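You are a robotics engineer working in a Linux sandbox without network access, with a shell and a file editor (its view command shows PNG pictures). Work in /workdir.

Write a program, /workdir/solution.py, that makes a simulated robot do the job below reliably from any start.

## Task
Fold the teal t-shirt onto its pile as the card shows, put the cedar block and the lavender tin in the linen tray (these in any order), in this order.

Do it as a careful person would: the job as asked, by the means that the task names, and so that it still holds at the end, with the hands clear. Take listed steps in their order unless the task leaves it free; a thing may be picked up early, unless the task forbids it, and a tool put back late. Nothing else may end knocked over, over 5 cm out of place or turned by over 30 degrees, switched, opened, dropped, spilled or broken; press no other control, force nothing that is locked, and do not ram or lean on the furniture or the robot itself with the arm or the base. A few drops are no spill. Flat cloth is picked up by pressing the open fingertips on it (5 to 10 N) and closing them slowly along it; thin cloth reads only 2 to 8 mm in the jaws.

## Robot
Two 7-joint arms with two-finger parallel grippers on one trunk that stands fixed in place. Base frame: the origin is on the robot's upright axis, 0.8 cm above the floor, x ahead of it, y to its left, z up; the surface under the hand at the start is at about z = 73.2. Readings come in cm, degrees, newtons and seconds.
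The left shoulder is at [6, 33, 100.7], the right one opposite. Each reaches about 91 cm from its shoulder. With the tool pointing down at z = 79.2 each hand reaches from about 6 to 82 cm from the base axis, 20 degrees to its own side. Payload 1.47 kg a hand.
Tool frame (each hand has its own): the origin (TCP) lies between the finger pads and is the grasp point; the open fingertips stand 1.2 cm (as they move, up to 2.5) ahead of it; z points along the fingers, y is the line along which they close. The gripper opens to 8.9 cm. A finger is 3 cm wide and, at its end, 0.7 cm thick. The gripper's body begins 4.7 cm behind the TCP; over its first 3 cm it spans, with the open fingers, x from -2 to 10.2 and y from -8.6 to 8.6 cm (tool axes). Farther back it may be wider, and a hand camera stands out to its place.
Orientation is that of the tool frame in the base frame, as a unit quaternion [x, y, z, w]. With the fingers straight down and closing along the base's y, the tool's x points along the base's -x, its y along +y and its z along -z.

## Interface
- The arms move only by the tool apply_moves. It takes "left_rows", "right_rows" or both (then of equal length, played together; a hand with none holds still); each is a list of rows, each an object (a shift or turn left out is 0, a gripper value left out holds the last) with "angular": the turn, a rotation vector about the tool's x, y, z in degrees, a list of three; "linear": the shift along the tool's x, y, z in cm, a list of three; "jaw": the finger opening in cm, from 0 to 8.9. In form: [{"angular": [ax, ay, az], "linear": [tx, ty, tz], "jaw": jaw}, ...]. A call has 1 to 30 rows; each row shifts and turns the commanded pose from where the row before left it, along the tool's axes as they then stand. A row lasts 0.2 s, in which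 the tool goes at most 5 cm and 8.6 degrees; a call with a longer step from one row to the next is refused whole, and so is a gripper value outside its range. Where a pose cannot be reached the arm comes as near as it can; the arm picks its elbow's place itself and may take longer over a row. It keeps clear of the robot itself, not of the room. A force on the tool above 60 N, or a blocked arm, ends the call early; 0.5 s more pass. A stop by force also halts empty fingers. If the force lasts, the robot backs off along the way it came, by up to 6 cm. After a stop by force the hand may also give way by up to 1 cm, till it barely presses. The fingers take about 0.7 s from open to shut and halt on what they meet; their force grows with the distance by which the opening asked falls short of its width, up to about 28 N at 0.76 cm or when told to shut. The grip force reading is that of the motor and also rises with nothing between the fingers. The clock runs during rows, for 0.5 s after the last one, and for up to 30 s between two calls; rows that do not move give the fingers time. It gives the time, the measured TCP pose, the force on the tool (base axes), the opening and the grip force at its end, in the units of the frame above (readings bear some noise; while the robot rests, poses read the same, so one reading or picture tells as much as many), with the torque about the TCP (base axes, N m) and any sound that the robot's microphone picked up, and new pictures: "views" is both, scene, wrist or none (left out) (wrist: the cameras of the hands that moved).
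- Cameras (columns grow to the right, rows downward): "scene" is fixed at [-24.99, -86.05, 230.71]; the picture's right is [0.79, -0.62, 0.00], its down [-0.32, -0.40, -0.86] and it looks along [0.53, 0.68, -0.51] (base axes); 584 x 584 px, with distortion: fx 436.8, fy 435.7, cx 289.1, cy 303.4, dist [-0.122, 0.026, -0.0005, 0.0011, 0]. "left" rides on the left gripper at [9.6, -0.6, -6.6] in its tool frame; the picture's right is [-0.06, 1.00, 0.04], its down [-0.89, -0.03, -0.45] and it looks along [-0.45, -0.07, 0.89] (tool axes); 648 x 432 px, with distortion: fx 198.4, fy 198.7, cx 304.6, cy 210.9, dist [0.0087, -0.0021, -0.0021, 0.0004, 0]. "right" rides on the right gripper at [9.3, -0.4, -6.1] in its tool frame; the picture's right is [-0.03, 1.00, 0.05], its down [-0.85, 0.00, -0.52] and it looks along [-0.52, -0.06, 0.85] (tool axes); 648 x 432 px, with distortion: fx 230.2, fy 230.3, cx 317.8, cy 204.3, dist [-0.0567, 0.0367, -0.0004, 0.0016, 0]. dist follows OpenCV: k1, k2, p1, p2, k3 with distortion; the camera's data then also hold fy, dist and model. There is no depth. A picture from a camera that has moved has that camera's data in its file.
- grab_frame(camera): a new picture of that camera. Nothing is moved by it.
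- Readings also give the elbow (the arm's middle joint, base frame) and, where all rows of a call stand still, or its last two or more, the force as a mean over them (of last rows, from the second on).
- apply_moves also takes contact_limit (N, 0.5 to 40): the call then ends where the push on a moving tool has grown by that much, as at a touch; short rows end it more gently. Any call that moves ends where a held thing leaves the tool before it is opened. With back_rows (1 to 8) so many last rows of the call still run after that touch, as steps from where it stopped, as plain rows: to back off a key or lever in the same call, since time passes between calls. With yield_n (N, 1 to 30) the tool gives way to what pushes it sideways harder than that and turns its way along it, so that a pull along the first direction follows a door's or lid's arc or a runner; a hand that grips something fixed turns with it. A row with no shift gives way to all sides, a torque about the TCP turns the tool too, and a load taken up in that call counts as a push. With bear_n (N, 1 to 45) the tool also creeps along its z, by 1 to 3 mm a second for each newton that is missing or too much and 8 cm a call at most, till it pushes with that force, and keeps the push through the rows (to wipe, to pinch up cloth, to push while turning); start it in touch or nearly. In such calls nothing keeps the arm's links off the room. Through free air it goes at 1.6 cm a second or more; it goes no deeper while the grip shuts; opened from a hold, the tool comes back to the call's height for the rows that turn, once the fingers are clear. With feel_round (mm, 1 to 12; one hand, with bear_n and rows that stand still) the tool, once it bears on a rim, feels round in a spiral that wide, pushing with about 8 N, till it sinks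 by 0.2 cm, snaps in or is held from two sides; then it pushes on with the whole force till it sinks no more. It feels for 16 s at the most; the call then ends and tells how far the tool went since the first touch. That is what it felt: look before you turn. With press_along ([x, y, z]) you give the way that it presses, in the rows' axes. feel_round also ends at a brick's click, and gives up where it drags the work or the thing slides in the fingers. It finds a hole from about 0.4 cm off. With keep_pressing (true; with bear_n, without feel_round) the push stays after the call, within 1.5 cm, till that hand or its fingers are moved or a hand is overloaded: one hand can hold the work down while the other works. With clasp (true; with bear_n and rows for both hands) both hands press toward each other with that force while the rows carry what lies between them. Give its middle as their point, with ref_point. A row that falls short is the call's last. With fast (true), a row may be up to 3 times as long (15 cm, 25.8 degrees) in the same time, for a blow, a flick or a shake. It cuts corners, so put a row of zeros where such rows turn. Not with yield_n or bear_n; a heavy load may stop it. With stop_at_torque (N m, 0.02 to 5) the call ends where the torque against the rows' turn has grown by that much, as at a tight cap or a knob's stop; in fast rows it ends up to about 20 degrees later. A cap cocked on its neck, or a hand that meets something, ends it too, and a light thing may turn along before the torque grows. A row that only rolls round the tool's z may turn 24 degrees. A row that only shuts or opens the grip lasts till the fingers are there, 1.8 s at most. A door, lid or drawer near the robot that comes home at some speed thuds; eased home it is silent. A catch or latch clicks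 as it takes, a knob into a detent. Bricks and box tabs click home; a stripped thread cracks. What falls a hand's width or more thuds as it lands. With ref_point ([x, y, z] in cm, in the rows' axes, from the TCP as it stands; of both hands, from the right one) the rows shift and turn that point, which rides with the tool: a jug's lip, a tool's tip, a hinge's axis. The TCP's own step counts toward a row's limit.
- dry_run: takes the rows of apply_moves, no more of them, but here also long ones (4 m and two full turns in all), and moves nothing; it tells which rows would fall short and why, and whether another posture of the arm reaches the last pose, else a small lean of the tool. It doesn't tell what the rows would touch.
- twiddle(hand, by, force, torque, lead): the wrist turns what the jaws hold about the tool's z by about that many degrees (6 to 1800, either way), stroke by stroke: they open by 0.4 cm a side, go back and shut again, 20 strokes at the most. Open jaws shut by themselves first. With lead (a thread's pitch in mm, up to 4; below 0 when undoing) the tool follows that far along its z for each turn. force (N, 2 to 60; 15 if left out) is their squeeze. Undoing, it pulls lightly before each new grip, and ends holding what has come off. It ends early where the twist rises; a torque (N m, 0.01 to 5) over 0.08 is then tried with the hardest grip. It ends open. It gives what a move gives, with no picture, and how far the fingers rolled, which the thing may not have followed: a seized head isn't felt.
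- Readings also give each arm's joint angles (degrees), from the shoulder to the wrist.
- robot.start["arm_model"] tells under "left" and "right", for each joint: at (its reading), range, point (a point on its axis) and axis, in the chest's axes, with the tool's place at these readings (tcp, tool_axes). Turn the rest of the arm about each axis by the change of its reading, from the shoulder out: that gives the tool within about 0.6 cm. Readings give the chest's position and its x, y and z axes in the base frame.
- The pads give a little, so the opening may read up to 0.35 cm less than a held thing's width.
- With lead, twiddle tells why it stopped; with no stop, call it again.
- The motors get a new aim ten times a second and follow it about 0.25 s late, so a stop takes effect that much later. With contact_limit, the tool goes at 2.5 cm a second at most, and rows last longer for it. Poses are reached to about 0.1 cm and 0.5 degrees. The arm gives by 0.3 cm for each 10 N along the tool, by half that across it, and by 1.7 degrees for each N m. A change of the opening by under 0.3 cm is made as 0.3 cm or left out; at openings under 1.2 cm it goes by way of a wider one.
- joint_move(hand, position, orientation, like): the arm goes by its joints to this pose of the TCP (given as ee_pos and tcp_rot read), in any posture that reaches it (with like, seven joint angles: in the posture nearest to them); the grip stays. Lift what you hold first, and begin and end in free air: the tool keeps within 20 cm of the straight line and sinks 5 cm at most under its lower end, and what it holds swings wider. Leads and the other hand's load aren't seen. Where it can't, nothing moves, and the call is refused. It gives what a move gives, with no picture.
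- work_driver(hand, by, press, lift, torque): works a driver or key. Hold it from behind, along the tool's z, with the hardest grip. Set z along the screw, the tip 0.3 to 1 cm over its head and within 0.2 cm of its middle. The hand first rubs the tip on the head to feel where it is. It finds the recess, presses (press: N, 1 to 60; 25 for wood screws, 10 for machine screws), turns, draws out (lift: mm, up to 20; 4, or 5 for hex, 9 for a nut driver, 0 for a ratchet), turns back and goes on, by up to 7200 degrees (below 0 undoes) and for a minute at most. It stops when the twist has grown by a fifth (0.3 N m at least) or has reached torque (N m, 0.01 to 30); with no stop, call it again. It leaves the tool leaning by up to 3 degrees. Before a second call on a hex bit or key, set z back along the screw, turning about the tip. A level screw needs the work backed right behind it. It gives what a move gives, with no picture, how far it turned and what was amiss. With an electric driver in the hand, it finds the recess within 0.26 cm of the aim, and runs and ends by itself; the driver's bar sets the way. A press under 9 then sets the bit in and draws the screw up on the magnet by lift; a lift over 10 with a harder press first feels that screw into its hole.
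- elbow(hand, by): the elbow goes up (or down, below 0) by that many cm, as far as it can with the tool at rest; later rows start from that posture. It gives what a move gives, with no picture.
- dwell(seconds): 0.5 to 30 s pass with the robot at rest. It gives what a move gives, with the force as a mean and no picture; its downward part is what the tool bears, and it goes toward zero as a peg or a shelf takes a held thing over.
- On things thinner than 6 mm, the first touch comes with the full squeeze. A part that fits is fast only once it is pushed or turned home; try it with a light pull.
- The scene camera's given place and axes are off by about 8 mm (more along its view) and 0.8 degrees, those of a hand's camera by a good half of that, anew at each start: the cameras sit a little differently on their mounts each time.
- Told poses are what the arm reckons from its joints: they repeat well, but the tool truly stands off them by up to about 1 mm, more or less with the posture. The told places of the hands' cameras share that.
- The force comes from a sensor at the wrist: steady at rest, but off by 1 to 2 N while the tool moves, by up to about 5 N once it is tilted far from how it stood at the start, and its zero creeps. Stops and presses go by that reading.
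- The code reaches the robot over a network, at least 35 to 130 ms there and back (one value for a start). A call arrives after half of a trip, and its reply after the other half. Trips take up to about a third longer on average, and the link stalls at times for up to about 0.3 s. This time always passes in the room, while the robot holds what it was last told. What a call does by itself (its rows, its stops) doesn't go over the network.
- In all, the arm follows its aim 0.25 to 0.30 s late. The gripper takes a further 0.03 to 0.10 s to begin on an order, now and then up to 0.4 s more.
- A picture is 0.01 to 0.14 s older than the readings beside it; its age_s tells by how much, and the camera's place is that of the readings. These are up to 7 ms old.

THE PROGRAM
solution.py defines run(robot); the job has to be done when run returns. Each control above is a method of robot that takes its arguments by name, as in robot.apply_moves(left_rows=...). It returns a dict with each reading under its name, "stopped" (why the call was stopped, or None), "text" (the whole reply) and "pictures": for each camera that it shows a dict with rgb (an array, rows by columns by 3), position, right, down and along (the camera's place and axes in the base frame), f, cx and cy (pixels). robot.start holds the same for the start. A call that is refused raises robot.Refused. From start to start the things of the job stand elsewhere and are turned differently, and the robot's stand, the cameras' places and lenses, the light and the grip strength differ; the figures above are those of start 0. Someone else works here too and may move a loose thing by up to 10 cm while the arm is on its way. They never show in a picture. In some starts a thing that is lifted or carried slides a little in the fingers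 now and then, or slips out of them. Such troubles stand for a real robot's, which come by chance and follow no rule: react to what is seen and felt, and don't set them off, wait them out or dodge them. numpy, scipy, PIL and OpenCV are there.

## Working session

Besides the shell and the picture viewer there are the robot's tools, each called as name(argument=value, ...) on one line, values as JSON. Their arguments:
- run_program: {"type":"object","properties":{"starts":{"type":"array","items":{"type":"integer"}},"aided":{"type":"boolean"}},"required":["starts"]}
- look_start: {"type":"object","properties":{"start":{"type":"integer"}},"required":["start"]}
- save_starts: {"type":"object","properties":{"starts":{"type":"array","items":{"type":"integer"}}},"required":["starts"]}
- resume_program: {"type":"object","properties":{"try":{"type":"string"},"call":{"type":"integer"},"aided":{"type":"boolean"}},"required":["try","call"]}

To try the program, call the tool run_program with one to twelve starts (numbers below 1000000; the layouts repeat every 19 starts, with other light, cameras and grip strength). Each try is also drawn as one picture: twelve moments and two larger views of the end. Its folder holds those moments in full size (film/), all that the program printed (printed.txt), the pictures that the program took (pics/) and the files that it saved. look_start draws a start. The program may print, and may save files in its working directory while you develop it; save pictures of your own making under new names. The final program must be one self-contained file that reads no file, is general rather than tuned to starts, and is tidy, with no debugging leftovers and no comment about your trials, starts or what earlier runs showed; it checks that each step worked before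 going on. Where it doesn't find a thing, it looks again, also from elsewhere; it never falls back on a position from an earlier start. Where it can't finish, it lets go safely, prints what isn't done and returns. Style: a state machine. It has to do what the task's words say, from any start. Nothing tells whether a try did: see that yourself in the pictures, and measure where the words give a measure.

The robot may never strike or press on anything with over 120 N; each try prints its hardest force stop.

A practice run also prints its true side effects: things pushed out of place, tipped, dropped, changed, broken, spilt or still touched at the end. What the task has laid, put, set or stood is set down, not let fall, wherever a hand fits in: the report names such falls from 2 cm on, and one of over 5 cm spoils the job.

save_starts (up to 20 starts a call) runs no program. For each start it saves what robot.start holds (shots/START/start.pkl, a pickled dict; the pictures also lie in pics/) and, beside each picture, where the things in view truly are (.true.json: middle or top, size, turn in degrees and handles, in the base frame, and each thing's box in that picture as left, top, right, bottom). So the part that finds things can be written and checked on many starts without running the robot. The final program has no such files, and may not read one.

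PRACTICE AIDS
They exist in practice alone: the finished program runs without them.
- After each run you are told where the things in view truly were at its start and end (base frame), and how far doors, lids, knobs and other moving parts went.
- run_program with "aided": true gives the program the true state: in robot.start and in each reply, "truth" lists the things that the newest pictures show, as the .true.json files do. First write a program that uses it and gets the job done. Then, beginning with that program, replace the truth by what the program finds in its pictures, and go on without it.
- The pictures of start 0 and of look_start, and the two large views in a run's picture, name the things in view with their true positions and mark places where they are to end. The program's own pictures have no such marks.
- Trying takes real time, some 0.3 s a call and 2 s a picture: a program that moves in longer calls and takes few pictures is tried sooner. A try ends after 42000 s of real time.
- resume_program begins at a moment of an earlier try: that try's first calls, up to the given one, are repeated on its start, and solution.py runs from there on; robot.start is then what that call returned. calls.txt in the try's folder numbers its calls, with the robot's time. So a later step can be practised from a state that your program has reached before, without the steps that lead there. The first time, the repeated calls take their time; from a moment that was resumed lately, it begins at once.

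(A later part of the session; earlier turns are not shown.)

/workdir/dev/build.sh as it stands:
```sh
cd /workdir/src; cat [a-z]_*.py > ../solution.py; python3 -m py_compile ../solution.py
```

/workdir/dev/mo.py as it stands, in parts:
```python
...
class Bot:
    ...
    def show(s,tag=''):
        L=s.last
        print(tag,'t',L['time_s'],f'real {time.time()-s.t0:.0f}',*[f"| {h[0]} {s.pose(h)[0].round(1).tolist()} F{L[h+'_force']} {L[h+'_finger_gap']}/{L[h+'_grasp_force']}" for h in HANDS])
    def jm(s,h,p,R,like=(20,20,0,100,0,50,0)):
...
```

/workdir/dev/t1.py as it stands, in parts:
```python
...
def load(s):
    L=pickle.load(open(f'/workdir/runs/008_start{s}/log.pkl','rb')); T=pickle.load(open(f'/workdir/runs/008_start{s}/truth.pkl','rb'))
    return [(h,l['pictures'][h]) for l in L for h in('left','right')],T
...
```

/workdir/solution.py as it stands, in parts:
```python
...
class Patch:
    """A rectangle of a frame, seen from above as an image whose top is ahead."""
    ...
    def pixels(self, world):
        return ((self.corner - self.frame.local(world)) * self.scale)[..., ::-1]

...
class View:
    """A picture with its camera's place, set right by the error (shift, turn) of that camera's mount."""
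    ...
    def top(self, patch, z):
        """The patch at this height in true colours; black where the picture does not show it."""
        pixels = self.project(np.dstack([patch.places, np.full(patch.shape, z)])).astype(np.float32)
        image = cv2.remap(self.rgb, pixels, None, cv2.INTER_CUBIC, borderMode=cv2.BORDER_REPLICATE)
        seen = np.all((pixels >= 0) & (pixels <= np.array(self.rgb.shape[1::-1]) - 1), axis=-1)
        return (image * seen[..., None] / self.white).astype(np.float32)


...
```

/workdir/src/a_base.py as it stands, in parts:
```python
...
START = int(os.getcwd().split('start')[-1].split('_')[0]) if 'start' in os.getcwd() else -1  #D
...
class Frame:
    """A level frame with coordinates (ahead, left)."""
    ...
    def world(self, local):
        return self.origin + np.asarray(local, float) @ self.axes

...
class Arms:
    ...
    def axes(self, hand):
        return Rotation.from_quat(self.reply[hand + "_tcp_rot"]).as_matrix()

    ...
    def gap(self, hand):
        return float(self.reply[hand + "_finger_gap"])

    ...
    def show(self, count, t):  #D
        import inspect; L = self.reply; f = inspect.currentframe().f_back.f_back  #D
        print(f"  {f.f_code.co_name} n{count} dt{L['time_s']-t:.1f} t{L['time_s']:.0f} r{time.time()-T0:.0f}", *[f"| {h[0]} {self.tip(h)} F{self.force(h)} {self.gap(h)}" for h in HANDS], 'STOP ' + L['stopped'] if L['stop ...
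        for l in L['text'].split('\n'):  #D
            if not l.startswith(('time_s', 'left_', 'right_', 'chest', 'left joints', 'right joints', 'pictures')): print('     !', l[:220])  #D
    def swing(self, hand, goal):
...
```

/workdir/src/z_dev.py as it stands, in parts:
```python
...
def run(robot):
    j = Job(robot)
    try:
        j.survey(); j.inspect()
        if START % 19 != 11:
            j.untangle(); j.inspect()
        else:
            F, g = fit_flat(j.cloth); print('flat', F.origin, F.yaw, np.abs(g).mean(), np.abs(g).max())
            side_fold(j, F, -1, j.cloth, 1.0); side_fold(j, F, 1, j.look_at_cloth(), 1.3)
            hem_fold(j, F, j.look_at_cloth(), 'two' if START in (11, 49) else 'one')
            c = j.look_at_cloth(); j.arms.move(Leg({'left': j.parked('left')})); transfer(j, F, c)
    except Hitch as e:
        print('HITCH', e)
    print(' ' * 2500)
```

run_program(starts=[0,1,2,3,4,5,7,9,13,11,30], aided=true)

```text
start 0: the program crashed; ended at 20 s after 6 calls; force stops 0; side effects: none; picture: runs/009_start0/film.png
truly, at the start (base frame, cm): teal baby t-shirt middle [76.3, 33.1, 76.2], its own corners (two of the hem, then the upper outer ends) [[79.0, 34.5, 73.3], [81.6, 28.3, 73.3], [79.8, 25.3, 73.2], [70.8, 38.8, 73.4]], the middle of its top edge [77.6, 30.4, 76.9], 23% lying open; cedar block middle [55.1, 48.0, 74.2], turned -113.0 degrees; linen tray top [68.2, -31.5, 73.6], turned -89.0 degrees; lavender tin middle [60.8, 32.9, 74.3], turned -24.0 degrees; folded baby t-shirt middle [63.5, -32.1, 76.6], turned -88.0 degrees; folded baby t-shirt middle [64.0, -31.5, 74.6], turned -91.0 degrees; linen tray middle [68.2, -31.5, 74.3], turned -89.0 degrees; folding card middle [92.1, -31.7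, 84.8], turned -88.0 degrees
truly, at the end (base frame, cm): teal baby t-shirt middle [76.3, 33.1, 76.2], its own corners (two of the hem, then the upper outer ends) [[79.0, 34.5, 73.3], [81.6, 28.3, 73.3], [79.8, 25.3, 73.2], [70.8, 38.8, 73.4]], the middle of its top edge [77.6, 30.4, 76.9], 23% lying open; cedar block middle [55.1, 48.0, 74.2], turned -113.0 degrees; linen tray top [68.2, -31.5, 73.6], turned -89.0 degrees; lavender tin middle [60.8, 32.9, 74.3], turned -24.0 degrees; folded baby t-shirt middle [63.5, -32.1, 76.6], turned -88.0 degrees; folded baby t-shirt middle [64.0, -31.5, 74.6], turned -91.0 degrees; linen tray middle [68.2, -31.5, 74.3], turned -89.0 degrees
  survey n10 dt2.7 t11 r7 | l [56.3 28.6 94.1] F[-0.3  0.   0. ] 8.88 | r [ 56.4 -28.5  94.1] F[-0.2  0.   0.2] 8.88 
  survey n16 dt3.9 t15 r11 | l [55.7 23.6 98. ] F[-0.1  0.1 -0.3] 8.88 | r [ 55.6 -23.6  98. ] F[-0.1  0.   0.1] 8.88 
  survey n11 dt2.9 t18 r13 | l [47.7 22.  95.9] F[-0.5  0.  -0.1] 8.88 | r [ 47.8 -22.   95.8] F[0.1 0.3 0.1] 8.88 
  survey n6 dt1.9 t19 r15 | l [ 49.9  22.  108.2] F[-0.4 -0.1 -0.3] 8.88 | r [ 49.8 -22.  108.2] F[-0.2  0.2  0.2] 8.88 
errors {'left': [0.05, -0.37, 0.32, 0.37, -0.02, 0.13], 'right': [0.45, 0.37, -0.49, -0.15, -0.02, -0.03]}
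  keep 1 survey
Traceback (most recent call last):
  File "solution.py", line 813, in run
    j.survey(); j.inspect()
    ~~~~~~~~^^
  File "solution.py", line 675, in survey
    keep('survey', (shots, views, self.robot.start.get('truth', []) + self.arms.reply.get('truth', [])))  #D
    ~~~~^^^^^^^^^^^^^^^^^^^^^^^^^^^^^^^^^^^^^^^^^^^^^^^^^^^^^^^^^^^^^^^^^^^^^^^^^^^^^^^^^^^^^^^^^^^^^^^^
  File "solution.py", line 34, in keep
    if START >= 0: pickle.dump(thing, open(f'k{KEPT[0]:03d}_{name}.pkl', 'wb'))  #D
                   ~~~~~~~~~~~^^^^^^^^^^^^^^^^^^^^^^^^^^^^^^^^^^^^^^^^^^^^^^^^^
_pickle.PicklingError: Can't pickle <class '<run_path>.View'>: import of module '<run_path>' failed

start 1: the program crashed; ended at 19 s after 6 calls; force stops 0; side effects: none; picture: runs/009_start1/film.png
truly, at the start (base frame, cm): teal baby t-shirt middle [79.9, 12.0, 78.3], its own corners (two of the hem, then the upper outer ends) [[84.9, 15.4, 75.1], [81.4, 14.1, 75.1], [71.9, 17.4, 75.6], [82.8, 2.7, 75.1]], the middle of its top edge [71.4, 8.0, 75.7], 24% lying open; cedar block middle [59.1, 25.7, 75.9], turned -95.0 degrees; linen tray top [65.2, -46.6, 75.4], turned -92.0 degrees; lavender tin middle [59.2, 11.0, 76.1], turned -18.0 degrees; folded baby t-shirt middle [60.7, -47.0, 78.4], turned -91.0 degrees; folded baby t-shirt middle [61.2, -46.4, 76.4], turned -93.0 degrees
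truly, at the end (base frame, cm): teal baby t-shirt middle [79.9, 12.0, 78.3], its own corners (two of the hem, then the upper outer ends) [[84.9, 15.4, 75.1], [81.4, 14.1, 75.1], [71.9, 17.4, 75.6], [82.8, 2.7, 75.1]], the middle of its top edge [71.4, 8.0, 75.7], 24% lying open; cedar block middle [59.1, 25.7, 75.9], turned -95.0 degrees; linen tray top [65.2, -46.6, 75.4], turned -92.0 degrees; lavender tin middle [59.2, 11.0, 76.1], turned -18.0 degrees; folded baby t-shirt middle [60.7, -47.0, 78.4], turned -91.0 degrees; folded baby t-shirt middle [61.2, -46.4, 76.4], turned -93.0 degrees
  survey n10 dt2.6 t11 r8 | l [56.3 28.5 94.2] F[ 0.  -0.1 -0.3] 8.88 | r [ 56.4 -28.5  94.2] F[-0.3  0.4  0. ] 8.88 
     ! head pan, tilt: [-11.5, 49.2]
  survey n16 dt3.9 t14 r12 | l [55.7 23.7 98. ] F[-0.2  0.1 -0.3] 8.88 | r [ 55.7 -23.7  98. ] F[ 0.   0.  -0.2] 8.88 
     ! head pan, tilt: [-11.5, 49.2]
  survey n11 dt2.9 t17 r14 | l [47.7 22.  95.8] F[ 0.4 -0.2 -0.2] 8.88 | r [ 47.7 -22.   95.8] F[0.1 0.6 0.1] 8.88 
     ! head pan, tilt: [-11.5, 49.2]
  survey n6 dt1.9 t19 r16 | l [ 49.9  21.9 108.2] F[-0.2 -0.3 -0.3] 8.88 | r [ 49.9 -22.  108.2] F[-0.2  0.4  0. ] 8.88 
     ! head pan, tilt: [-11.5, 49.2]
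errors {'left': [0.08, 0.08, 0.26, -0.41, 0.2, -0.18], 'right': [0.3, -0.37, -0.03, -0.26, -0.7, -0.32]}
  keep 1 survey
Traceback (most recent call last):
  File "solution.py", line 813, in run
    j.survey(); j.inspect()
    ~~~~~~~~^^
  File "solution.py", line 675, in survey
    keep('survey', (shots, views, self.robot.start.get('truth', []) + self.arms.reply.get('truth', [])))  #D
    ~~~~^^^^^^^^^^^^^^^^^^^^^^^^^^^^^^^^^^^^^^^^^^^^^^^^^^^^^^^^^^^^^^^^^^^^^^^^^^^^^^^^^^^^^^^^^^^^^^^^
  File "solution.py", line 34, in keep
    if START >= 0: pickle.dump(thing, open(f'k{KEPT[0]:03d}_{name}.pkl', 'wb'))  #D
                   ~~~~~~~~~~~^^^^^^^^^^^^^^^^^^^^^^^^^^^^^^^^^^^^^^^^^^^^^^^^^
_pickle.PicklingError: Can't pickle <class '<run_path>.View'>: import of module '<run_path>' failed

start 2: the program crashed; ended at 19 s after 6 calls; force stops 0; side effects: none; picture: runs/009_start2/film.png
truly, at the start (base frame, cm): teal baby t-shirt middle [80.7, 21.4, 76.8], its own corners (two of the hem, then the upper outer ends) [[78.0, 20.3, 73.9], [75.8, 26.6, 73.9], [77.7, 29.4, 73.8], [85.8, 15.3, 74.0]], the middle of its top edge [79.6, 24.2, 77.5], 22% lying open; cedar block middle [63.7, 38.1, 74.7], turned -48.0 degrees; linen tray top [67.3, -42.4, 74.2], turned -97.0 degrees; lavender tin middle [60.9, 23.9, 74.8], turned 10.0 degrees; folded baby t-shirt middle [62.2, -42.4, 77.2], turned -95.0 degrees; folded baby t-shirt middle [62.8, -41.8, 75.2], turned -98.0 degrees; linen tray middle [67.3, -42.4, 74.9], turned -97.0 degrees
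truly, at the end (base frame, cm): teal baby t-shirt middle [80.7, 21.4, 76.8], its own corners (two of the hem, then the upper outer ends) [[78.0, 20.3, 73.9], [75.8, 26.6, 73.9], [77.7, 29.4, 73.8], [85.8, 15.3, 74.0]], the middle of its top edge [79.6, 24.2, 77.5], 22% lying open; cedar block middle [63.7, 38.1, 74.7], turned -48.0 degrees; linen tray top [67.3, -42.4, 74.2], turned -97.0 degrees; lavender tin middle [60.9, 23.9, 74.8], turned 10.0 degrees; folded baby t-shirt middle [62.2, -42.4, 77.2], turned -95.0 degrees; folded baby t-shirt middle [62.8, -41.8, 75.2], turned -98.0 degrees
  survey n10 dt2.6 t10 r9 | l [56.3 28.4 94.2] F[0.1 0.2 0. ] 8.88 | r [ 56.3 -28.5  94.1] F[-0.3 -0.4  1. ] 8.88 
  survey n16 dt3.8 t14 r12 | l [55.6 23.7 97.9] F[0.1 0.  0.1] 8.88 | r [ 55.6 -23.6  98. ] F[ 0.1 -0.1 -0.3] 8.88 
  survey n11 dt2.8 t17 r15 | l [47.7 21.9 95.8] F[-0.1  0.1 -0.2] 8.88 | r [ 47.6 -22.1  95.9] F[0.6 0.3 0.5] 8.88 
  survey n6 dt1.9 t19 r16 | l [ 50.   22.  108.2] F[0.1 0.  0. ] 8.88 | r [ 49.9 -21.9 108.2] F[0.4 0.  0.3] 8.88 
errors {'left': [0.4, 0.66, 0.67, 0.09, 0.64, 0.28], 'right': [0.41, -0.33, 0.21, 0.53, 0.29, 0.18]}
  keep 1 survey
Traceback (most recent call last):
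  File "solution.py", line 813, in run
    j.survey(); j.inspect()
    ~~~~~~~~^^
  File "solution.py", line 675, in survey
    keep('survey', (shots, views, self.robot.start.get('truth', []) + self.arms.reply.get('truth', [])))  #D
    ~~~~^^^^^^^^^^^^^^^^^^^^^^^^^^^^^^^^^^^^^^^^^^^^^^^^^^^^^^^^^^^^^^^^^^^^^^^^^^^^^^^^^^^^^^^^^^^^^^^^
  File "solution.py", line 34, in keep
    if START >= 0: pickle.dump(thing, open(f'k{KEPT[0]:03d}_{name}.pkl', 'wb'))  #D
                   ~~~~~~~~~~~^^^^^^^^^^^^^^^^^^^^^^^^^^^^^^^^^^^^^^^^^^^^^^^^^
_pickle.PicklingError: Can't pickle <class '<run_path>.View'>: import of module '<run_path>' failed

start 3: the program crashed; ended at 19 s after 6 calls; force stops 0; side effects: none; picture: runs/009_start3/film.png
truly, at the start (base frame, cm): teal baby t-shirt middle [76.5, 38.1, 76.9], its own corners (two of the hem, then the upper outer ends) [[81.2, 42.0, 73.7], [77.9, 40.4, 73.7], [68.1, 42.7, 74.1], [80.5, 29.2, 73.6]], the middle of its top edge [68.6, 33.3, 74.2], 24% lying open; cedar block middle [56.0, 49.6, 74.6], turned -91.0 degrees; linen tray top [70.5, -23.5, 73.9], turned -90.0 degrees; lavender tin middle [56.4, 39.0, 74.7], turned 3.0 degrees; folded baby t-shirt middle [65.9, -24.0, 76.9], turned -89.0 degrees
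truly, at the end (base frame, cm): teal baby t-shirt middle [76.5, 38.1, 76.9], its own corners (two of the hem, then the upper outer ends) [[81.2, 42.0, 73.7], [77.9, 40.4, 73.7], [68.1, 42.7, 74.1], [80.5, 29.2, 73.6]], the middle of its top edge [68.6, 33.3, 74.2], 24% lying open; cedar block middle [56.0, 49.6, 74.6], turned -91.0 degrees; linen tray top [70.5, -23.5, 73.9], turned -90.0 degrees; lavender tin middle [56.4, 39.0, 74.7], turned 3.0 degrees; folded baby t-shirt middle [65.9, -24.0, 76.9], turned -89.0 degrees; folded baby t-shirt middle [66.4, -23.4, 74.9], turned -92.0 degrees; linen tray middle [70.5, -23.5, 74.6], turned -90.0 degrees
  survey n10 dt2.6 t11 r8 | l [56.4 28.5 94.2] F[ 0.5 -2.1 -0.3] 8.88 | r [ 56.4 -28.6  94.1] F[-0.2 -1.1  0.5] 8.88 
  survey n16 dt3.8 t14 r12 | l [55.7 23.6 98. ] F[-0.1  0.2 -0.1] 8.88 | r [ 55.6 -23.7  97.9] F[ 0.2  0.5 -0.1] 8.88 
  survey n11 dt2.8 t17 r15 | l [47.7 22.  95.8] F[-0.6  0.1 -2.4] 8.88 | r [ 47.7 -21.9  95.9] F[-0.3 -1.2  1. ] 8.88 
  survey n6 dt1.9 t19 r17 | l [ 49.9  22.1 108.2] F[-0.3  0.3 -1. ] 8.88 | r [ 49.9 -21.9 108.2] F[ 0.4 -0.3  0.7] 8.88 
errors {'left': [-0.07, -0.03, -0.73, 0.1, 0.17, -0.44], 'right': [0.04, 0.1, -0.46, -0.07, 0.32, -0.42]}
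  keep 1 survey
Traceback (most recent call last):
  File "solution.py", line 813, in run
    j.survey(); j.inspect()
    ~~~~~~~~^^
  File "solution.py", line 675, in survey
    keep('survey', (shots, views, self.robot.start.get('truth', []) + self.arms.reply.get('truth', [])))  #D
    ~~~~^^^^^^^^^^^^^^^^^^^^^^^^^^^^^^^^^^^^^^^^^^^^^^^^^^^^^^^^^^^^^^^^^^^^^^^^^^^^^^^^^^^^^^^^^^^^^^^^
  File "solution.py", line 34, in keep
    if START >= 0: pickle.dump(thing, open(f'k{KEPT[0]:03d}_{name}.pkl', 'wb'))  #D
                   ~~~~~~~~~~~^^^^^^^^^^^^^^^^^^^^^^^^^^^^^^^^^^^^^^^^^^^^^^^^^
_pickle.PicklingError: Can't pickle <class '<run_path>.View'>: import of module '<run_path>' failed

start 4: the program crashed; ended at 18 s after 6 calls; force stops 0; side effects: none; picture: runs/009_start4/film.png
truly, at the start (base frame, cm): teal baby t-shirt middle [75.8, 33.4, 76.6], its own corners (two of the hem, then the upper outer ends) [[73.2, 31.9, 73.7], [70.2, 37.9, 73.7], [71.7, 41.0, 73.7], [81.6, 28.0, 73.8]], the middle of its top edge [74.3, 36.0, 77.3], 22% lying open; cedar block middle [54.3, 44.0, 74.6], turned -49.0 degrees; linen tray top [69.9, -25.7, 74.0], turned -82.0 degrees; lavender tin middle [55.1, 34.1, 74.7], turned 20.0 degrees
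truly, at the end (base frame, cm): teal baby t-shirt middle [75.8, 33.4, 76.6], its own corners (two of the hem, then the upper outer ends) [[73.2, 31.9, 73.7], [70.2, 37.9, 73.7], [71.7, 41.0, 73.7], [81.6, 28.0, 73.8]], the middle of its top edge [74.3, 36.0, 77.3], 22% lying open; cedar block middle [54.3, 44.0, 74.6], turned -49.0 degrees; linen tray top [69.9, -25.7, 74.0], turned -82.0 degrees; lavender tin middle [55.1, 34.1, 74.7], turned 20.0 degrees; folded baby t-shirt middle [65.5, -26.9, 77.0], turned -81.0 degrees; folded baby t-shirt middle [65.9, -26.2, 75.0], turned -83.0 degrees; linen tray middle [69.9, -25.7, 74.8], turned -82.0 degrees
  survey n10 dt2.6 t10 r7 | l [56.4 28.5 94.1] F[ 0.   0.  -0.2] 8.88 | r [ 56.4 -28.5  94.2] F[-0.7  0.6 -0.6] 8.88 
  survey n16 dt3.8 t14 r10 | l [55.7 23.6 98. ] F[-0.1  0.1  0. ] 8.88 | r [ 55.6 -23.6  97.9] F[ 0.   0.  -0.5] 8.88 
  survey n11 dt2.8 t16 r12 | l [47.7 22.1 95.8] F[0.1 0.  0.3] 8.88 | r [ 47.7 -22.   95.9] F[-1.4  0.5 -1.2] 8.88 
  survey n6 dt1.9 t18 r14 | l [ 49.9  21.9 108.2] F[-0.1 -0.1  0. ] 8.88 | r [ 49.9 -21.9 108.2] F[-0.8  0.  -0.8] 8.88 
errors {'left': [-0.35, 0.14, -0.32, 0.07, -0.16, -0.13], 'right': [-0.06, -0.06, -0.64, 0.21, -0.16, -0.01]}
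  keep 1 survey
Traceback (most recent call last):
  File "solution.py", line 813, in run
    j.survey(); j.inspect()
    ~~~~~~~~^^
  File "solution.py", line 675, in survey
    keep('survey', (shots, views, self.robot.start.get('truth', []) + self.arms.reply.get('truth', [])))  #D
    ~~~~^^^^^^^^^^^^^^^^^^^^^^^^^^^^^^^^^^^^^^^^^^^^^^^^^^^^^^^^^^^^^^^^^^^^^^^^^^^^^^^^^^^^^^^^^^^^^^^^
  File "solution.py", line 34, in keep
    if START >= 0: pickle.dump(thing, open(f'k{KEPT[0]:03d}_{name}.pkl', 'wb'))  #D
                   ~~~~~~~~~~~^^^^^^^^^^^^^^^^^^^^^^^^^^^^^^^^^^^^^^^^^^^^^^^^^
_pickle.PicklingError: Can't pickle <class '<run_path>.View'>: import of module '<run_path>' failed

start 5: the program crashed; ended at 19 s after 6 calls; force stops 0; side effects: none; picture: runs/009_start5/film.png
truly, at the start (base frame, cm): teal baby t-shirt middle [77.7, 35.9, 77.5], its own corners (two of the hem, then the upper outer ends) [[73.3, 31.7, 74.3], [76.5, 33.6, 74.3], [86.4, 31.7, 74.7], [73.4, 44.6, 74.2]], the middle of its top edge [85.5, 41.1, 74.8], 24% lying open; cedar block middle [55.1, 47.4, 75.1], turned -71.0 degrees; linen tray top [73.3, -26.0, 74.5], turned -87.0 degrees; lavender tin middle [56.2, 34.6, 75.3], turned 36.0 degrees; folded baby t-shirt middle [68.4, -26.8, 77.5], turned -86.0 degrees; folded baby t-shirt middle [68.9, -26.1, 75.5], turned -88.0 degrees; linen tray middle [73.3, -26.0, 75.2], turned -87.0 degrees
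truly, at the end (base frame, cm): teal baby t-shirt middle [77.7, 35.9, 77.5], its own corners (two of the hem, then the upper outer ends) [[73.3, 31.7, 74.3], [76.5, 33.6, 74.3], [86.4, 31.7, 74.7], [73.4, 44.6, 74.2]], the middle of its top edge [85.5, 41.1, 74.8], 24% lying open; cedar block middle [55.1, 47.4, 75.1], turned -71.0 degrees; linen tray top [73.3, -26.0, 74.5], turned -87.0 degrees; lavender tin middle [56.2, 34.6, 75.3], turned 36.0 degrees; folded baby t-shirt middle [68.4, -26.8, 77.5], turned -86.0 degrees; folded baby t-shirt middle [68.9, -26.1, 75.5], turned -88.0 degrees; linen tray middle [73.3, -26.0, 75.2], turned -87.0 degrees
  survey n10 dt2.6 t11 r8 | l [56.3 28.5 94.2] F[0.  0.  0.2] 8.89 | r [ 56.3 -28.4  94.2] F[-1.1  0.2  0.1] 8.89 
  survey n16 dt3.8 t15 r11 | l [55.6 23.6 97.9] F[-0.2 -0.1  0.2] 8.89 | r [ 55.6 -23.6  97.9] F[ 0.2 -0.2  0.1] 8.89 
  survey n11 dt2.9 t18 r13 | l [47.8 22.  95.9] F[ 0.  -0.5  0.1] 8.89 | r [ 47.8 -22.   95.8] F[ 0.6 -0.5 -0.2] 8.89 
  survey n6 dt1.8 t19 r15 | l [ 49.9  21.9 108.2] F[0.2 0.  0. ] 8.89 | r [ 49.9 -22.  108.3] F[ 0.1 -0.4 -0.6] 8.89 
errors {'left': [-0.23, -0.1, -0.71, 0.44, -0.22, -0.14], 'right': [-0.21, -0.37, 0.27, -0.0, -0.27, -0.42]}
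  keep 1 survey
Traceback (most recent call last):
  File "solution.py", line 813, in run
    j.survey(); j.inspect()
    ~~~~~~~~^^
  File "solution.py", line 675, in survey
    keep('survey', (shots, views, self.robot.start.get('truth', []) + self.arms.reply.get('truth', [])))  #D
    ~~~~^^^^^^^^^^^^^^^^^^^^^^^^^^^^^^^^^^^^^^^^^^^^^^^^^^^^^^^^^^^^^^^^^^^^^^^^^^^^^^^^^^^^^^^^^^^^^^^^
  File "solution.py", line 34, in keep
    if START >= 0: pickle.dump(thing, open(f'k{KEPT[0]:03d}_{name}.pkl', 'wb'))  #D
                   ~~~~~~~~~~~^^^^^^^^^^^^^^^^^^^^^^^^^^^^^^^^^^^^^^^^^^^^^^^^^
_pickle.PicklingError: Can't pickle <class '<run_path>.View'>: import of module '<run_path>' failed

start 7: the program crashed; ended at 18 s after 6 calls; force stops 0; side effects: none; picture: runs/009_start7/film.png
truly, at the start (base frame, cm): teal baby t-shirt middle [77.9, 19.0, 77.6], its own corners (two of the hem, then the upper outer ends) [[81.3, 23.5, 74.9], [83.2, 15.4, 74.9], [80.1, 9.4, 76.0], [72.0, 16.1, 74.9]], the middle of its top edge [74.6, 14.1, 80.5], 24% lying open; cedar block middle [59.8, 36.1, 75.8], turned -85.0 degrees; linen tray top [66.6, -45.3, 75.1], turned -101.0 degrees; lavender tin middle [61.1, 26.0, 75.9], turned 6.0 degrees; folded baby t-shirt middle [61.9, -44.9, 78.2], turned -100.0 degrees; folded baby t-shirt middle [62.5, -44.4, 76.2], turned -102.0 degrees
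truly, at the end (base frame, cm): teal baby t-shirt middle [77.9, 19.0, 77.6], its own corners (two of the hem, then the upper outer ends) [[81.3, 23.5, 74.9], [83.2, 15.4, 74.9], [80.1, 9.4, 76.0], [72.0, 16.1, 74.9]], the middle of its top edge [74.6, 14.1, 80.5], 24% lying open; cedar block middle [59.8, 36.1, 75.8], turned -85.0 degrees; linen tray top [66.6, -45.3, 75.1], turned -101.0 degrees; lavender tin middle [61.1, 26.0, 75.9], turned 6.0 degrees; folded baby t-shirt middle [61.9, -44.9, 78.2], turned -100.0 degrees; folded baby t-shirt middle [62.5, -44.4, 76.2], turned -102.0 degrees
  survey n10 dt2.6 t10 r7 | l [56.4 28.5 94.2] F[-0.7 -0.8  0.2] 8.87 | r [ 56.4 -28.5  94.1] F[ 1.3 -0.3 -0.9] 8.87 
  survey n16 dt3.8 t14 r10 | l [55.6 23.7 97.9] F[0.4 0.1 0.3] 8.87 | r [ 55.6 -23.6  98. ] F[-0.1 -0.1  0. ] 8.87 
  survey n11 dt2.8 t16 r13 | l [47.7 22.  95.8] F[-0.8 -0.4 -0.1] 8.87 | r [ 47.7 -22.   95.9] F[ 1.4 -0.2 -1.6] 8.87 
  survey n6 dt1.9 t18 r15 | l [ 49.9  21.9 108.2] F[ 0.2 -0.6  0.1] 8.87 | r [ 49.8 -22.1 108.1] F[ 0.6 -0.3 -0.9] 8.87 
errors {'left': [-0.14, 0.22, -0.34, -0.08, -0.21, 0.26], 'right': [-0.17, -0.16, 0.78, -0.17, -0.02, 0.15]}
  keep 1 survey
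Traceback (most recent call last):
  File "solution.py", line 813, in run
    j.survey(); j.inspect()
    ~~~~~~~~^^
  File "solution.py", line 675, in survey
    keep('survey', (shots, views, self.robot.start.get('truth', []) + self.arms.reply.get('truth', [])))  #D
    ~~~~^^^^^^^^^^^^^^^^^^^^^^^^^^^^^^^^^^^^^^^^^^^^^^^^^^^^^^^^^^^^^^^^^^^^^^^^^^^^^^^^^^^^^^^^^^^^^^^^
  File "solution.py", line 34, in keep
    if START >= 0: pickle.dump(thing, open(f'k{KEPT[0]:03d}_{name}.pkl', 'wb'))  #D
                   ~~~~~~~~~~~^^^^^^^^^^^^^^^^^^^^^^^^^^^^^^^^^^^^^^^^^^^^^^^^^
_pickle.PicklingError: Can't pickle <class '<run_path>.View'>: import of module '<run_path>' failed

start 9: the program crashed; ended at 19 s after 6 calls; force stops 0; side effects: none; picture: runs/009_start9/film.png
truly, at the start (base frame, cm): teal baby t-shirt middle [80.6, 20.5, 77.5], its own corners (two of the hem, then the upper outer ends) [[77.8, 19.4, 74.7], [75.6, 25.7, 74.7], [77.6, 28.5, 74.6], [85.6, 14.4, 74.7]], the middle of its top edge [79.5, 23.3, 78.3], 22% lying open; cedar block middle [60.5, 39.5, 75.5], turned -72.0 degrees; linen tray top [66.4, -39.3, 75.0], turned -94.0 degrees; lavender tin middle [63.1, 23.9, 75.6], turned 19.0 degrees; folded baby t-shirt middle [61.5, -39.5, 78.0], turned -93.0 degrees; folded baby t-shirt middle [62.1, -38.9, 76.0], turned -96.0 degrees
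truly, at the end (base frame, cm): teal baby t-shirt middle [80.6, 20.5, 77.5], its own corners (two of the hem, then the upper outer ends) [[77.8, 19.4, 74.7], [75.6, 25.7, 74.7], [77.6, 28.5, 74.6], [85.6, 14.4, 74.7]], the middle of its top edge [79.5, 23.3, 78.3], 22% lying open; cedar block middle [60.5, 39.5, 75.5], turned -72.0 degrees; linen tray top [66.4, -39.3, 75.0], turned -94.0 degrees; lavender tin middle [63.1, 23.9, 75.6], turned 19.0 degrees; folded baby t-shirt middle [61.5, -39.5, 78.0], turned -93.0 degrees; folded baby t-shirt middle [62.1, -38.9, 76.0], turned -96.0 degrees; linen tray middle [66.4, -39.3, 75.7], turned -94.0 degrees
  survey n10 dt2.7 t11 r9 | l [56.3 28.5 94.1] F[0.4 0.  0.2] 8.89 | r [ 56.3 -28.4  94.1] F[-0.8 -0.2 -0.4] 8.89 
  survey n16 dt3.8 t14 r12 | l [55.7 23.6 97.9] F[ 0.1  0.4 -0.1] 8.89 | r [ 55.6 -23.7  98. ] F[ 0.  -0.1  0. ] 8.89 
  survey n11 dt2.9 t17 r15 | l [47.7 22.  95.9] F[ 0.4 -0.5 -0.1] 8.89 | r [ 47.7 -22.   95.8] F[-2.   0.7 -1.3] 8.89 
  survey n6 dt1.9 t19 r17 | l [ 49.8  22.  108.2] F[0.5 0.  0. ] 8.89 | r [ 49.9 -22.1 108.1] F[-1.3  0.8 -0.8] 8.89 
errors {'left': [-0.6, 0.39, 1.24, -0.43, 0.04, -0.01], 'right': [0.34, 0.1, 0.09, -0.29, 0.03, -0.4]}
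  keep 1 survey
Traceback (most recent call last):
  File "solution.py", line 813, in run
    j.survey(); j.inspect()
    ~~~~~~~~^^
  File "solution.py", line 675, in survey
    keep('survey', (shots, views, self.robot.start.get('truth', []) + self.arms.reply.get('truth', [])))  #D
    ~~~~^^^^^^^^^^^^^^^^^^^^^^^^^^^^^^^^^^^^^^^^^^^^^^^^^^^^^^^^^^^^^^^^^^^^^^^^^^^^^^^^^^^^^^^^^^^^^^^^
  File "solution.py", line 34, in keep
    if START >= 0: pickle.dump(thing, open(f'k{KEPT[0]:03d}_{name}.pkl', 'wb'))  #D
                   ~~~~~~~~~~~^^^^^^^^^^^^^^^^^^^^^^^^^^^^^^^^^^^^^^^^^^^^^^^^^
_pickle.PicklingError: Can't pickle <class '<run_path>.View'>: import of module '<run_path>' failed

start 13: the program crashed; ended at 19 s after 6 calls; force stops 0; side effects: none; picture: runs/009_start13/film.png
truly, at the start (base frame, cm): teal baby t-shirt middle [83.6, 19.7, 77.1], its own corners (two of the hem, then the upper outer ends) [[88.4, 20.1, 74.6], [89.2, 27.7, 74.8], [90.8, 26.8, 74.6], [88.3, 10.4, 75.5]], the middle of its top edge [82.3, 24.0, 77.1], 23% lying open; cedar block middle [60.3, 39.8, 75.4], turned -89.0 degrees; linen tray top [65.9, -38.3, 74.8], turned -94.0 degrees; lavender tin middle [55.9, 26.3, 75.6], turned -7.0 degrees; folded baby t-shirt middle [60.9, -38.5, 77.8], turned -92.0 degrees; folded baby t-shirt middle [61.5, -37.9, 75.8], turned -95.0 degrees; linen tray middle [65.9, -38.3, 75.5], turned -94.0 degrees
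truly, at the end (base frame, cm): teal baby t-shirt middle [83.6, 19.7, 77.1], its own corners (two of the hem, then the upper outer ends) [[88.4, 20.1, 74.6], [89.2, 27.7, 74.8], [90.8, 26.8, 74.6], [88.3, 10.4, 75.5]], the middle of its top edge [82.3, 24.0, 77.1], 23% lying open; cedar block middle [60.3, 39.8, 75.4], turned -89.0 degrees; linen tray top [65.9, -38.3, 74.8], turned -94.0 degrees; lavender tin middle [55.9, 26.3, 75.6], turned -7.0 degrees; folded baby t-shirt middle [60.9, -38.5, 77.8], turned -92.0 degrees; folded baby t-shirt middle [61.5, -37.9, 75.8], turned -95.0 degrees; linen tray middle [65.9, -38.3, 75.5], turned -94.0 degrees
  survey n10 dt2.6 t10 r8 | l [56.4 28.5 94.2] F[-0.3  0.4  0.1] 8.89 | r [ 56.4 -28.5  94.1] F[ 0.1 -0.2  0. ] 8.89 
     ! head pan, tilt: [2.0, 42.7]
  survey n16 dt3.9 t14 r11 | l [55.6 23.7 98. ] F[-0.1  0.4 -0.1] 8.89 | r [ 55.6 -23.7  98. ] F[-0.1  0.   0.2] 8.89 
     ! head pan, tilt: [2.0, 42.7]
  survey n11 dt2.9 t17 r14 | l [47.8 21.9 95.8] F[-0.1  1.  -0.7] 8.89 | r [ 47.7 -22.   95.8] F[-0.1  0.3  0.3] 8.89 
     ! head pan, tilt: [2.0, 42.7]
  survey n6 dt1.9 t18 r16 | l [ 49.9  22.  108.2] F[ 0.1  0.9 -0.4] 8.89 | r [ 49.9 -22.1 108.2] F[0.  0.2 0. ] 8.89 
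     ! head pan, tilt: [2.0, 42.7]
errors {'left': [0.15, 0.02, 0.75, 0.44, 0.26, 0.36], 'right': [-0.15, 0.09, 0.21, -0.06, 0.41, -0.28]}
  keep 1 survey
Traceback (most recent call last):
  File "solution.py", line 813, in run
    j.survey(); j.inspect()
    ~~~~~~~~^^
  File "solution.py", line 675, in survey
    keep('survey', (shots, views, self.robot.start.get('truth', []) + self.arms.reply.get('truth', [])))  #D
    ~~~~^^^^^^^^^^^^^^^^^^^^^^^^^^^^^^^^^^^^^^^^^^^^^^^^^^^^^^^^^^^^^^^^^^^^^^^^^^^^^^^^^^^^^^^^^^^^^^^^
  File "solution.py", line 34, in keep
    if START >= 0: pickle.dump(thing, open(f'k{KEPT[0]:03d}_{name}.pkl', 'wb'))  #D
                   ~~~~~~~~~~~^^^^^^^^^^^^^^^^^^^^^^^^^^^^^^^^^^^^^^^^^^^^^^^^^
_pickle.PicklingError: Can't pickle <class '<run_path>.View'>: import of module '<run_path>' failed

start 11: the program crashed; ended at 19 s after 6 calls; force stops 0; side effects: none; picture: runs/009_start11/film.png
truly, at the start (base frame, cm): teal baby t-shirt middle [69.1, -11.4, 74.5], its own corners (two of the hem, then the upper outer ends) [[52.7, 4.2, 74.4], [49.4, -22.5, 74.7], [75.3, -33.3, 74.5], [80.4, 8.2, 74.5]], the middle of its top edge [85.1, -13.4, 74.4], 100% lying open; cedar block middle [61.3, 29.3, 75.2], turned -73.0 degrees; linen tray top [64.4, -53.7, 74.6], turned -98.0 degrees; lavender tin middle [59.9, 15.2, 75.3], turned 0.0 degrees
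truly, at the end (base frame, cm): teal baby t-shirt middle [69.1, -11.4, 74.5], its own corners (two of the hem, then the upper outer ends) [[52.7, 4.2, 74.4], [49.4, -22.5, 74.7], [75.3, -33.3, 74.5], [80.4, 8.2, 74.5]], the middle of its top edge [85.1, -13.4, 74.4], 100% lying open; cedar block middle [61.3, 29.3, 75.2], turned -73.0 degrees; linen tray top [64.4, -53.7, 74.6], turned -98.0 degrees; lavender tin middle [59.9, 15.2, 75.3], turned 0.0 degrees
  survey n10 dt2.6 t11 r10 | l [56.4 28.4 94.1] F[0.  0.2 0.2] 8.88 | r [ 56.4 -28.4  94.1] F[ 0.2 -0.3  0.1] 8.88 
  survey n16 dt3.8 t14 r13 | l [55.6 23.7 98. ] F[-0.2  0.   0.2] 8.88 | r [ 55.6 -23.6  97.9] F[0.1 0.  0.1] 8.88 
  survey n11 dt2.9 t17 r15 | l [47.8 22.  95.8] F[ 0.5 -0.3  0. ] 8.88 | r [ 47.7 -22.   95.8] F[-0.3 -0.5 -1.3] 8.88 
  survey n6 dt1.8 t19 r17 | l [ 49.8  21.9 108.3] F[ 0.2 -0.2  0.1] 8.88 | r [ 50.  -22.  108.2] F[ 0.1 -0.5 -0.7] 8.88 
errors {'left': [-0.09, -0.39, -0.46, -0.37, 0.42, -0.28], 'right': [-0.04, 0.33, -0.76, 0.29, -0.0, -0.08]}
  keep 1 survey
Traceback (most recent call last):
  File "solution.py", line 813, in run
    j.survey(); j.inspect()
    ~~~~~~~~^^
  File "solution.py", line 675, in survey
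    keep('survey', (shots, views, self.robot.start.get('truth', []) + self.arms.reply.get('truth', [])))  #D
    ~~~~^^^^^^^^^^^^^^^^^^^^^^^^^^^^^^^^^^^^^^^^^^^^^^^^^^^^^^^^^^^^^^^^^^^^^^^^^^^^^^^^^^^^^^^^^^^^^^^^
  File "solution.py", line 34, in keep
    if START >= 0: pickle.dump(thing, open(f'k{KEPT[0]:03d}_{name}.pkl', 'wb'))  #D
                   ~~~~~~~~~~~^^^^^^^^^^^^^^^^^^^^^^^^^^^^^^^^^^^^^^^^^^^^^^^^^
_pickle.PicklingError: Can't pickle <class '<run_path>.View'>: import of module '<run_path>' failed

start 30: the program crashed; ended at 19 s after 6 calls; force stops 0; side effects: none; picture: runs/009_start30/film.png
truly, at the start (base frame, cm): teal baby t-shirt middle [69.1, -11.4, 74.5], its own corners (two of the hem, then the upper outer ends) [[52.7, 4.2, 74.4], [49.4, -22.5, 74.7], [75.3, -33.3, 74.5], [80.4, 8.2, 74.5]], the middle of its top edge [85.1, -13.4, 74.4], 100% lying open; cedar block middle [61.3, 29.3, 75.2], turned -73.0 degrees; linen tray top [64.4, -53.7, 74.6], turned -98.0 degrees; lavender tin middle [59.9, 15.2, 75.3], turned 0.0 degrees
truly, at the end (base frame, cm): teal baby t-shirt middle [69.1, -11.4, 74.5], its own corners (two of the hem, then the upper outer ends) [[52.7, 4.2, 74.4], [49.4, -22.5, 74.7], [75.3, -33.3, 74.5], [80.4, 8.2, 74.5]], the middle of its top edge [85.1, -13.4, 74.4], 100% lying open; cedar block middle [61.3, 29.3, 75.2], turned -73.0 degrees; linen tray top [64.4, -53.7, 74.6], turned -98.0 degrees; lavender tin middle [59.9, 15.2, 75.3], turned 0.0 degrees
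  survey n10 dt2.6 t11 r8 | l [56.3 28.4 94.1] F[ 0.  -0.2  0.1] 8.89 | r [ 56.4 -28.5  94.2] F[-0.6 -0.2  0.7] 8.89 
  survey n16 dt3.9 t15 r12 | l [55.6 23.7 98. ] F[ 0.1 -0.3 -0.1] 8.89 | r [ 55.6 -23.7  97.9] F[-0.1 -0.2  0. ] 8.89 
  survey n11 dt2.8 t17 r14 | l [47.7 22.  95.9] F[ 0.5 -0.3  0.4] 8.89 | r [ 47.7 -21.9  95.8] F[-1.7 -0.7  0.5] 8.89 
  survey n6 dt1.9 t19 r16 | l [ 49.9  22.  108.2] F[ 0.5 -0.2  0.2] 8.89 | r [ 49.9 -22.1 108.2] F[-0.8 -0.4  0.2] 8.89 
errors {'left': [-0.29, 0.3, 0.39, 0.08, 0.63, -0.01], 'right': [0.14, 0.13, -0.09, -0.4, 0.42, -0.42]}
  keep 1 survey
Traceback (most recent call last):
  File "solution.py", line 813, in run
    j.survey(); j.inspect()
    ~~~~~~~~^^
  File "solution.py", line 675, in survey
    keep('survey', (shots, views, self.robot.start.get('truth', []) + self.arms.reply.get('truth', [])))  #D
    ~~~~^^^^^^^^^^^^^^^^^^^^^^^^^^^^^^^^^^^^^^^^^^^^^^^^^^^^^^^^^^^^^^^^^^^^^^^^^^^^^^^^^^^^^^^^^^^^^^^^
  File "solution.py", line 34, in keep
    if START >= 0: pickle.dump(thing, open(f'k{KEPT[0]:03d}_{name}.pkl', 'wb'))  #D
                   ~~~~~~~~~~~^^^^^^^^^^^^^^^^^^^^^^^^^^^^^^^^^^^^^^^^^^^^^^^^^
_pickle.PicklingError: Can't pickle <class '<run_path>.View'>: import of module '<run_path>' failed
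```

```bash
cd /workdir/src
python3 - <<'E'
s=open('a_base.py').read()
s=s.replace("""    if START >= 0: pickle.dump""","""    import __main__  #D
    for k, v in list(globals().items()):  #D
        if isinstance(v, type) and v.__module__ == '<run_path>': v.__module__ = '__main__'; setattr(__main__, k, v)  #D
    if START >= 0: pickle.dump""").replace("'chest', 'left joints'","'chest', 'head pan', 'left joints'")
open('a_base.py','w').write(s)
s=open('z_dev.py').read()
s=s.replace("""    except Hitch as e:
        print('HITCH', e)""","""    except Exception as e:
        import traceback; print('HITCH', traceback.format_exc(-3))""")
open('z_dev.py','w').write(s)
E
cat > ../dev/mock.py <<'E'
"""kinematic stand-in with a flat painted world, for smoke tests: mock.py START"""
import sys,os,runpy,pickle,json,numpy as np,cv2
from scipy.spatial.transform import Rotation as Ro
S=int(sys.argv[1]); os.makedirs(f'/tmp/m_start{S}',exist_ok=True); os.chdir(f'/tmp/m_start{S}')
G=runpy.run_path('/workdir/solution.py'); View,Patch,Frame=G['View'],G['Patch'],G['Frame']
def pic(f):
    p=json.load(open(f+'.json')); p['rgb']=cv2.imread(f+'.png')[...,::-1].copy(); return p
pa=Patch(Frame((0,0),0),(10,110),(-90,90),6); Z=74
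a,b=(View(pic(f'/workdir/runs/009_start{S}/pics/006_{h}')).top(pa,Z) for h in('left','right')); world=np.where(pa.places[...,1:]>0,a,b); world[world.sum(2)==0]=120
class R:
    class Refused(Exception): pass
    def __init__(s):
        s.P={h:[np.array([50,y,100.]),np.diag([1.,-1,-1]),8.9] for h,y in(('left',25),('right',-25))}; s.t=0; s.start=s.rep()
    def pic(s,h):
        if h=='scene': return {}
        p,A,_=s.P[h]; o=p+A@[9.5,0,-6.4]; al=A@[-.485,0,.875]; r=A@[0,1,0]; d=np.cross(al,r)
        u,v=np.meshgrid((np.arange(648)-324)/230,(np.arange(432)-216)/230); D=u[...,None]*r+v[...,None]*d+al
        X=o+D*((Z-o[2])/np.minimum(D[...,2:],-1e-3))
        return dict(rgb=cv2.remap(world,pa.pixels(X).astype(np.float32),None,1,borderValue=(120,120,120)).clip(0,255).astype(np.uint8),position=o,right=r,down=d,along=al,f=230,cx=324,cy=216)
    def rep(s,cams=(),stop=None):
        r=dict(time_s=s.t,stopped=stop,text='time_s',pictures={c:s.pic(c) for c in cams})
        for h,(p,A,j) in s.P.items(): r.update({h+'_ee_pos':p.tolist(),h+'_tcp_rot':Ro.from_matrix(A).as_quat().tolist(),h+'_finger_gap':max(j,float(os.environ.get('GAP',.3))),h+'_force':[0,0,0],h+'_grasp_force':5})
        return r
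    def apply_moves(s,left_rows=None,right_rows=None,views=None,contact_limit=None,**k):
        stop=None
        for h,rows in(('left',left_rows),('right',right_rows)):
            for r in rows or ():
                assert len(rows)<=30 and np.linalg.norm(r['linear'])<=5*(3 if k.get('fast') else 1) and np.linalg.norm(r['angular'])<=8.6*(3 if k.get('fast') else 1),r
                p,A,j=s.P[h]; s.P[h]=[p+A@r['linear'],A@Ro.from_rotvec(r['angular'],degrees=True).as_matrix(),r.get('jaw',j)]
                if contact_limit and p[2]-2.5<Z and (A@r['linear'])[2]<-.01: break
        s.t+=.2*len(left_rows or right_rows)+.5
        return s.rep(('left','right') if views in('wrist','both') else (),'touch' if contact_limit else None)
    def joint_move(s,hand,position,orientation,like=None): s.P[hand][:2]=np.array(position),Ro.from_quat(orientation).as_matrix(); return s.rep()
    def grab_frame(s,camera): return s.rep([camera])
    def dwell(s,seconds): return s.rep()
    def dry_run(s,**k): return s.rep()
G['run'](R())
E
sh ../dev/build.sh; cd ../dev; python3 mock.py 0 | grep -v '^  [a-z_]* n\|^  keep\|^ *$' | cut -c1-200; python3 mock.py 11 | grep -v '^  [a-z_]* n\|^  keep\|^ *$'| cut -c1-200;  python3 mock.py 30 | grep -v '^  [a-z_]* n\|^  keep\|^ *$'| cut -c1-200
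```

```text
Traceback (most recent call last):
  File "/workdir/dev/mock.py", line 9, in <module>
    a,b=(View(pic(f'/workdir/runs/009_start{S}/pics/006_{h}')).top(pa,Z) for h in('left','right')); world=np.where(pa.places[...,1:]>0,a,b); world[world.sum(2)==0]=120
    ^^^
  File "/workdir/dev/mock.py", line 9, in <genexpr>
    a,b=(View(pic(f'/workdir/runs/009_start{S}/pics/006_{h}')).top(pa,Z) for h in('left','right')); world=np.where(pa.places[...,1:]>0,a,b); world[world.sum(2)==0]=120
              ~~~^^^^^^^^^^^^^^^^^^^^^^^^^^^^^^^^^^^^^^^^^^^^
  File "/workdir/dev/mock.py", line 7, in pic
    p=json.load(open(f+'.json')); p['rgb']=cv2.imread(f+'.png')[...,::-1].copy(); return p
                ~~~~^^^^^^^^^^^
FileNotFoundError: [Errno 2] No such file or directory: '/workdir/runs/009_start0/pics/006_left.json'
Traceback (most recent call last):
  File "/workdir/dev/mock.py", line 9, in <module>
    a,b=(View(pic(f'/workdir/runs/009_start{S}/pics/006_{h}')).top(pa,Z) for h in('left','right')); world=np.where(pa.places[...,1:]>0,a,b); world[world.sum(2)==0]=120
    ^^^
  File "/workdir/dev/mock.py", line 9, in <genexpr>
    a,b=(View(pic(f'/workdir/runs/009_start{S}/pics/006_{h}')).top(pa,Z) for h in('left','right')); world=np.where(pa.places[...,1:]>0,a,b); world[world.sum(2)==0]=120
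              ~~~^^^^^^^^^^^^^^^^^^^^^^^^^^^^^^^^^^^^^^^^^^^^
  File "/workdir/dev/mock.py", line 7, in pic
    p=json.load(open(f+'.json')); p['rgb']=cv2.imread(f+'.png')[...,::-1].copy(); return p
                ~~~~^^^^^^^^^^^
FileNotFoundError: [Errno 2] No such file or directory: '/workdir/runs/009_start11/pics/006_left.json'
Traceback (most recent call last):
  File "/workdir/dev/mock.py", line 9, in <module>
    a,b=(View(pic(f'/workdir/runs/009_start{S}/pics/006_{h}')).top(pa,Z) for h in('left','right')); world=np.where(pa.places[...,1:]>0,a,b); world[world.sum(2)==0]=120
    ^^^
  File "/workdir/dev/mock.py", line 9, in <genexpr>
    a,b=(View(pic(f'/workdir/runs/009_start{S}/pics/006_{h}')).top(pa,Z) for h in('left','right')); world=np.where(pa.places[...,1:]>0,a,b); world[world.sum(2)==0]=120
              ~~~^^^^^^^^^^^^^^^^^^^^^^^^^^^^^^^^^^^^^^^^^^^^
  File "/workdir/dev/mock.py", line 7, in pic
    p=json.load(open(f+'.json')); p['rgb']=cv2.imread(f+'.png')[...,::-1].copy(); return p
                ~~~~^^^^^^^^^^^
FileNotFoundError: [Errno 2] No such file or directory: '/workdir/runs/009_start30/pics/006_left.json'
```

```bash
cd /workdir/dev; ls ../runs/009_start0/pics | tail -3; sed -i "s|pic(f'/workdir/runs/009_start{S}/pics/006_{h}')|pic(sorted(__import__('glob').glob(f'/workdir/runs/009_start{S}/pics/*_{h}.png'))[-1][:-4])|" mock.py
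cat > m.sh <<'E'
sh /workdir/dev/build.sh; for s in "$@"; do timeout 200 python3 /workdir/dev/mock.py $s 2>&1 | grep -v '^  [a-z_]* n\|^  keep\|^ *$' | cut -c1-200 | tail -${N:-14}; done
E
sh m.sh 0 11 30
```

```text
008_left.png
008_right.json
008_right.png
errors {'left': [0.0, 0.0, 0.0, 0.01, -0.0, 0.0], 'right': [-0.0, 0.0, -0.0, 0.0, 0.01, -0.0]}
z 73.7 work [48.3  4.4] 3.5 free 50.0 pile [ 64.3 -32.2] 3.0 [16.3 14.8]
trail [32. 18.] 17.80449381476495
trail [32.8 34.4] 67.44034400861261
span 44.00000000000004
errors {'left': [-0.0, 0.0, 0.0, -0.0, -0.0, -0.0], 'right': [-0.0, 0.0, 0.0, 0.01, 0.0, -0.01]}
z 73.7 work [ 48.6 -14.6] -3.0 free 52.8 pile [ 60.2 -55.8] -5.5 [16.7 15.3]
flat [51.2 -9.2] -7.068090741763265 0.19712625 0.65930676
packet 34.95025730852362 [35.3 42.7]
[]
errors {'left': [0.0, 0.01, 0.0, 0.0, -0.0, -0.0], 'right': [-0.0, 0.0, -0.0, -0.0, 0.01, -0.0]}
z 73.7 work [ 49.2 -14.5] -2.5 free 52.5 pile [ 60.5 -55.5] -5.5 [16.8 15.3]
flat [51.8 -9. ] -6.97254556214977 0.20563734 0.72180176
packet 35.861806350240826 [36.1 42.8]
[]
```

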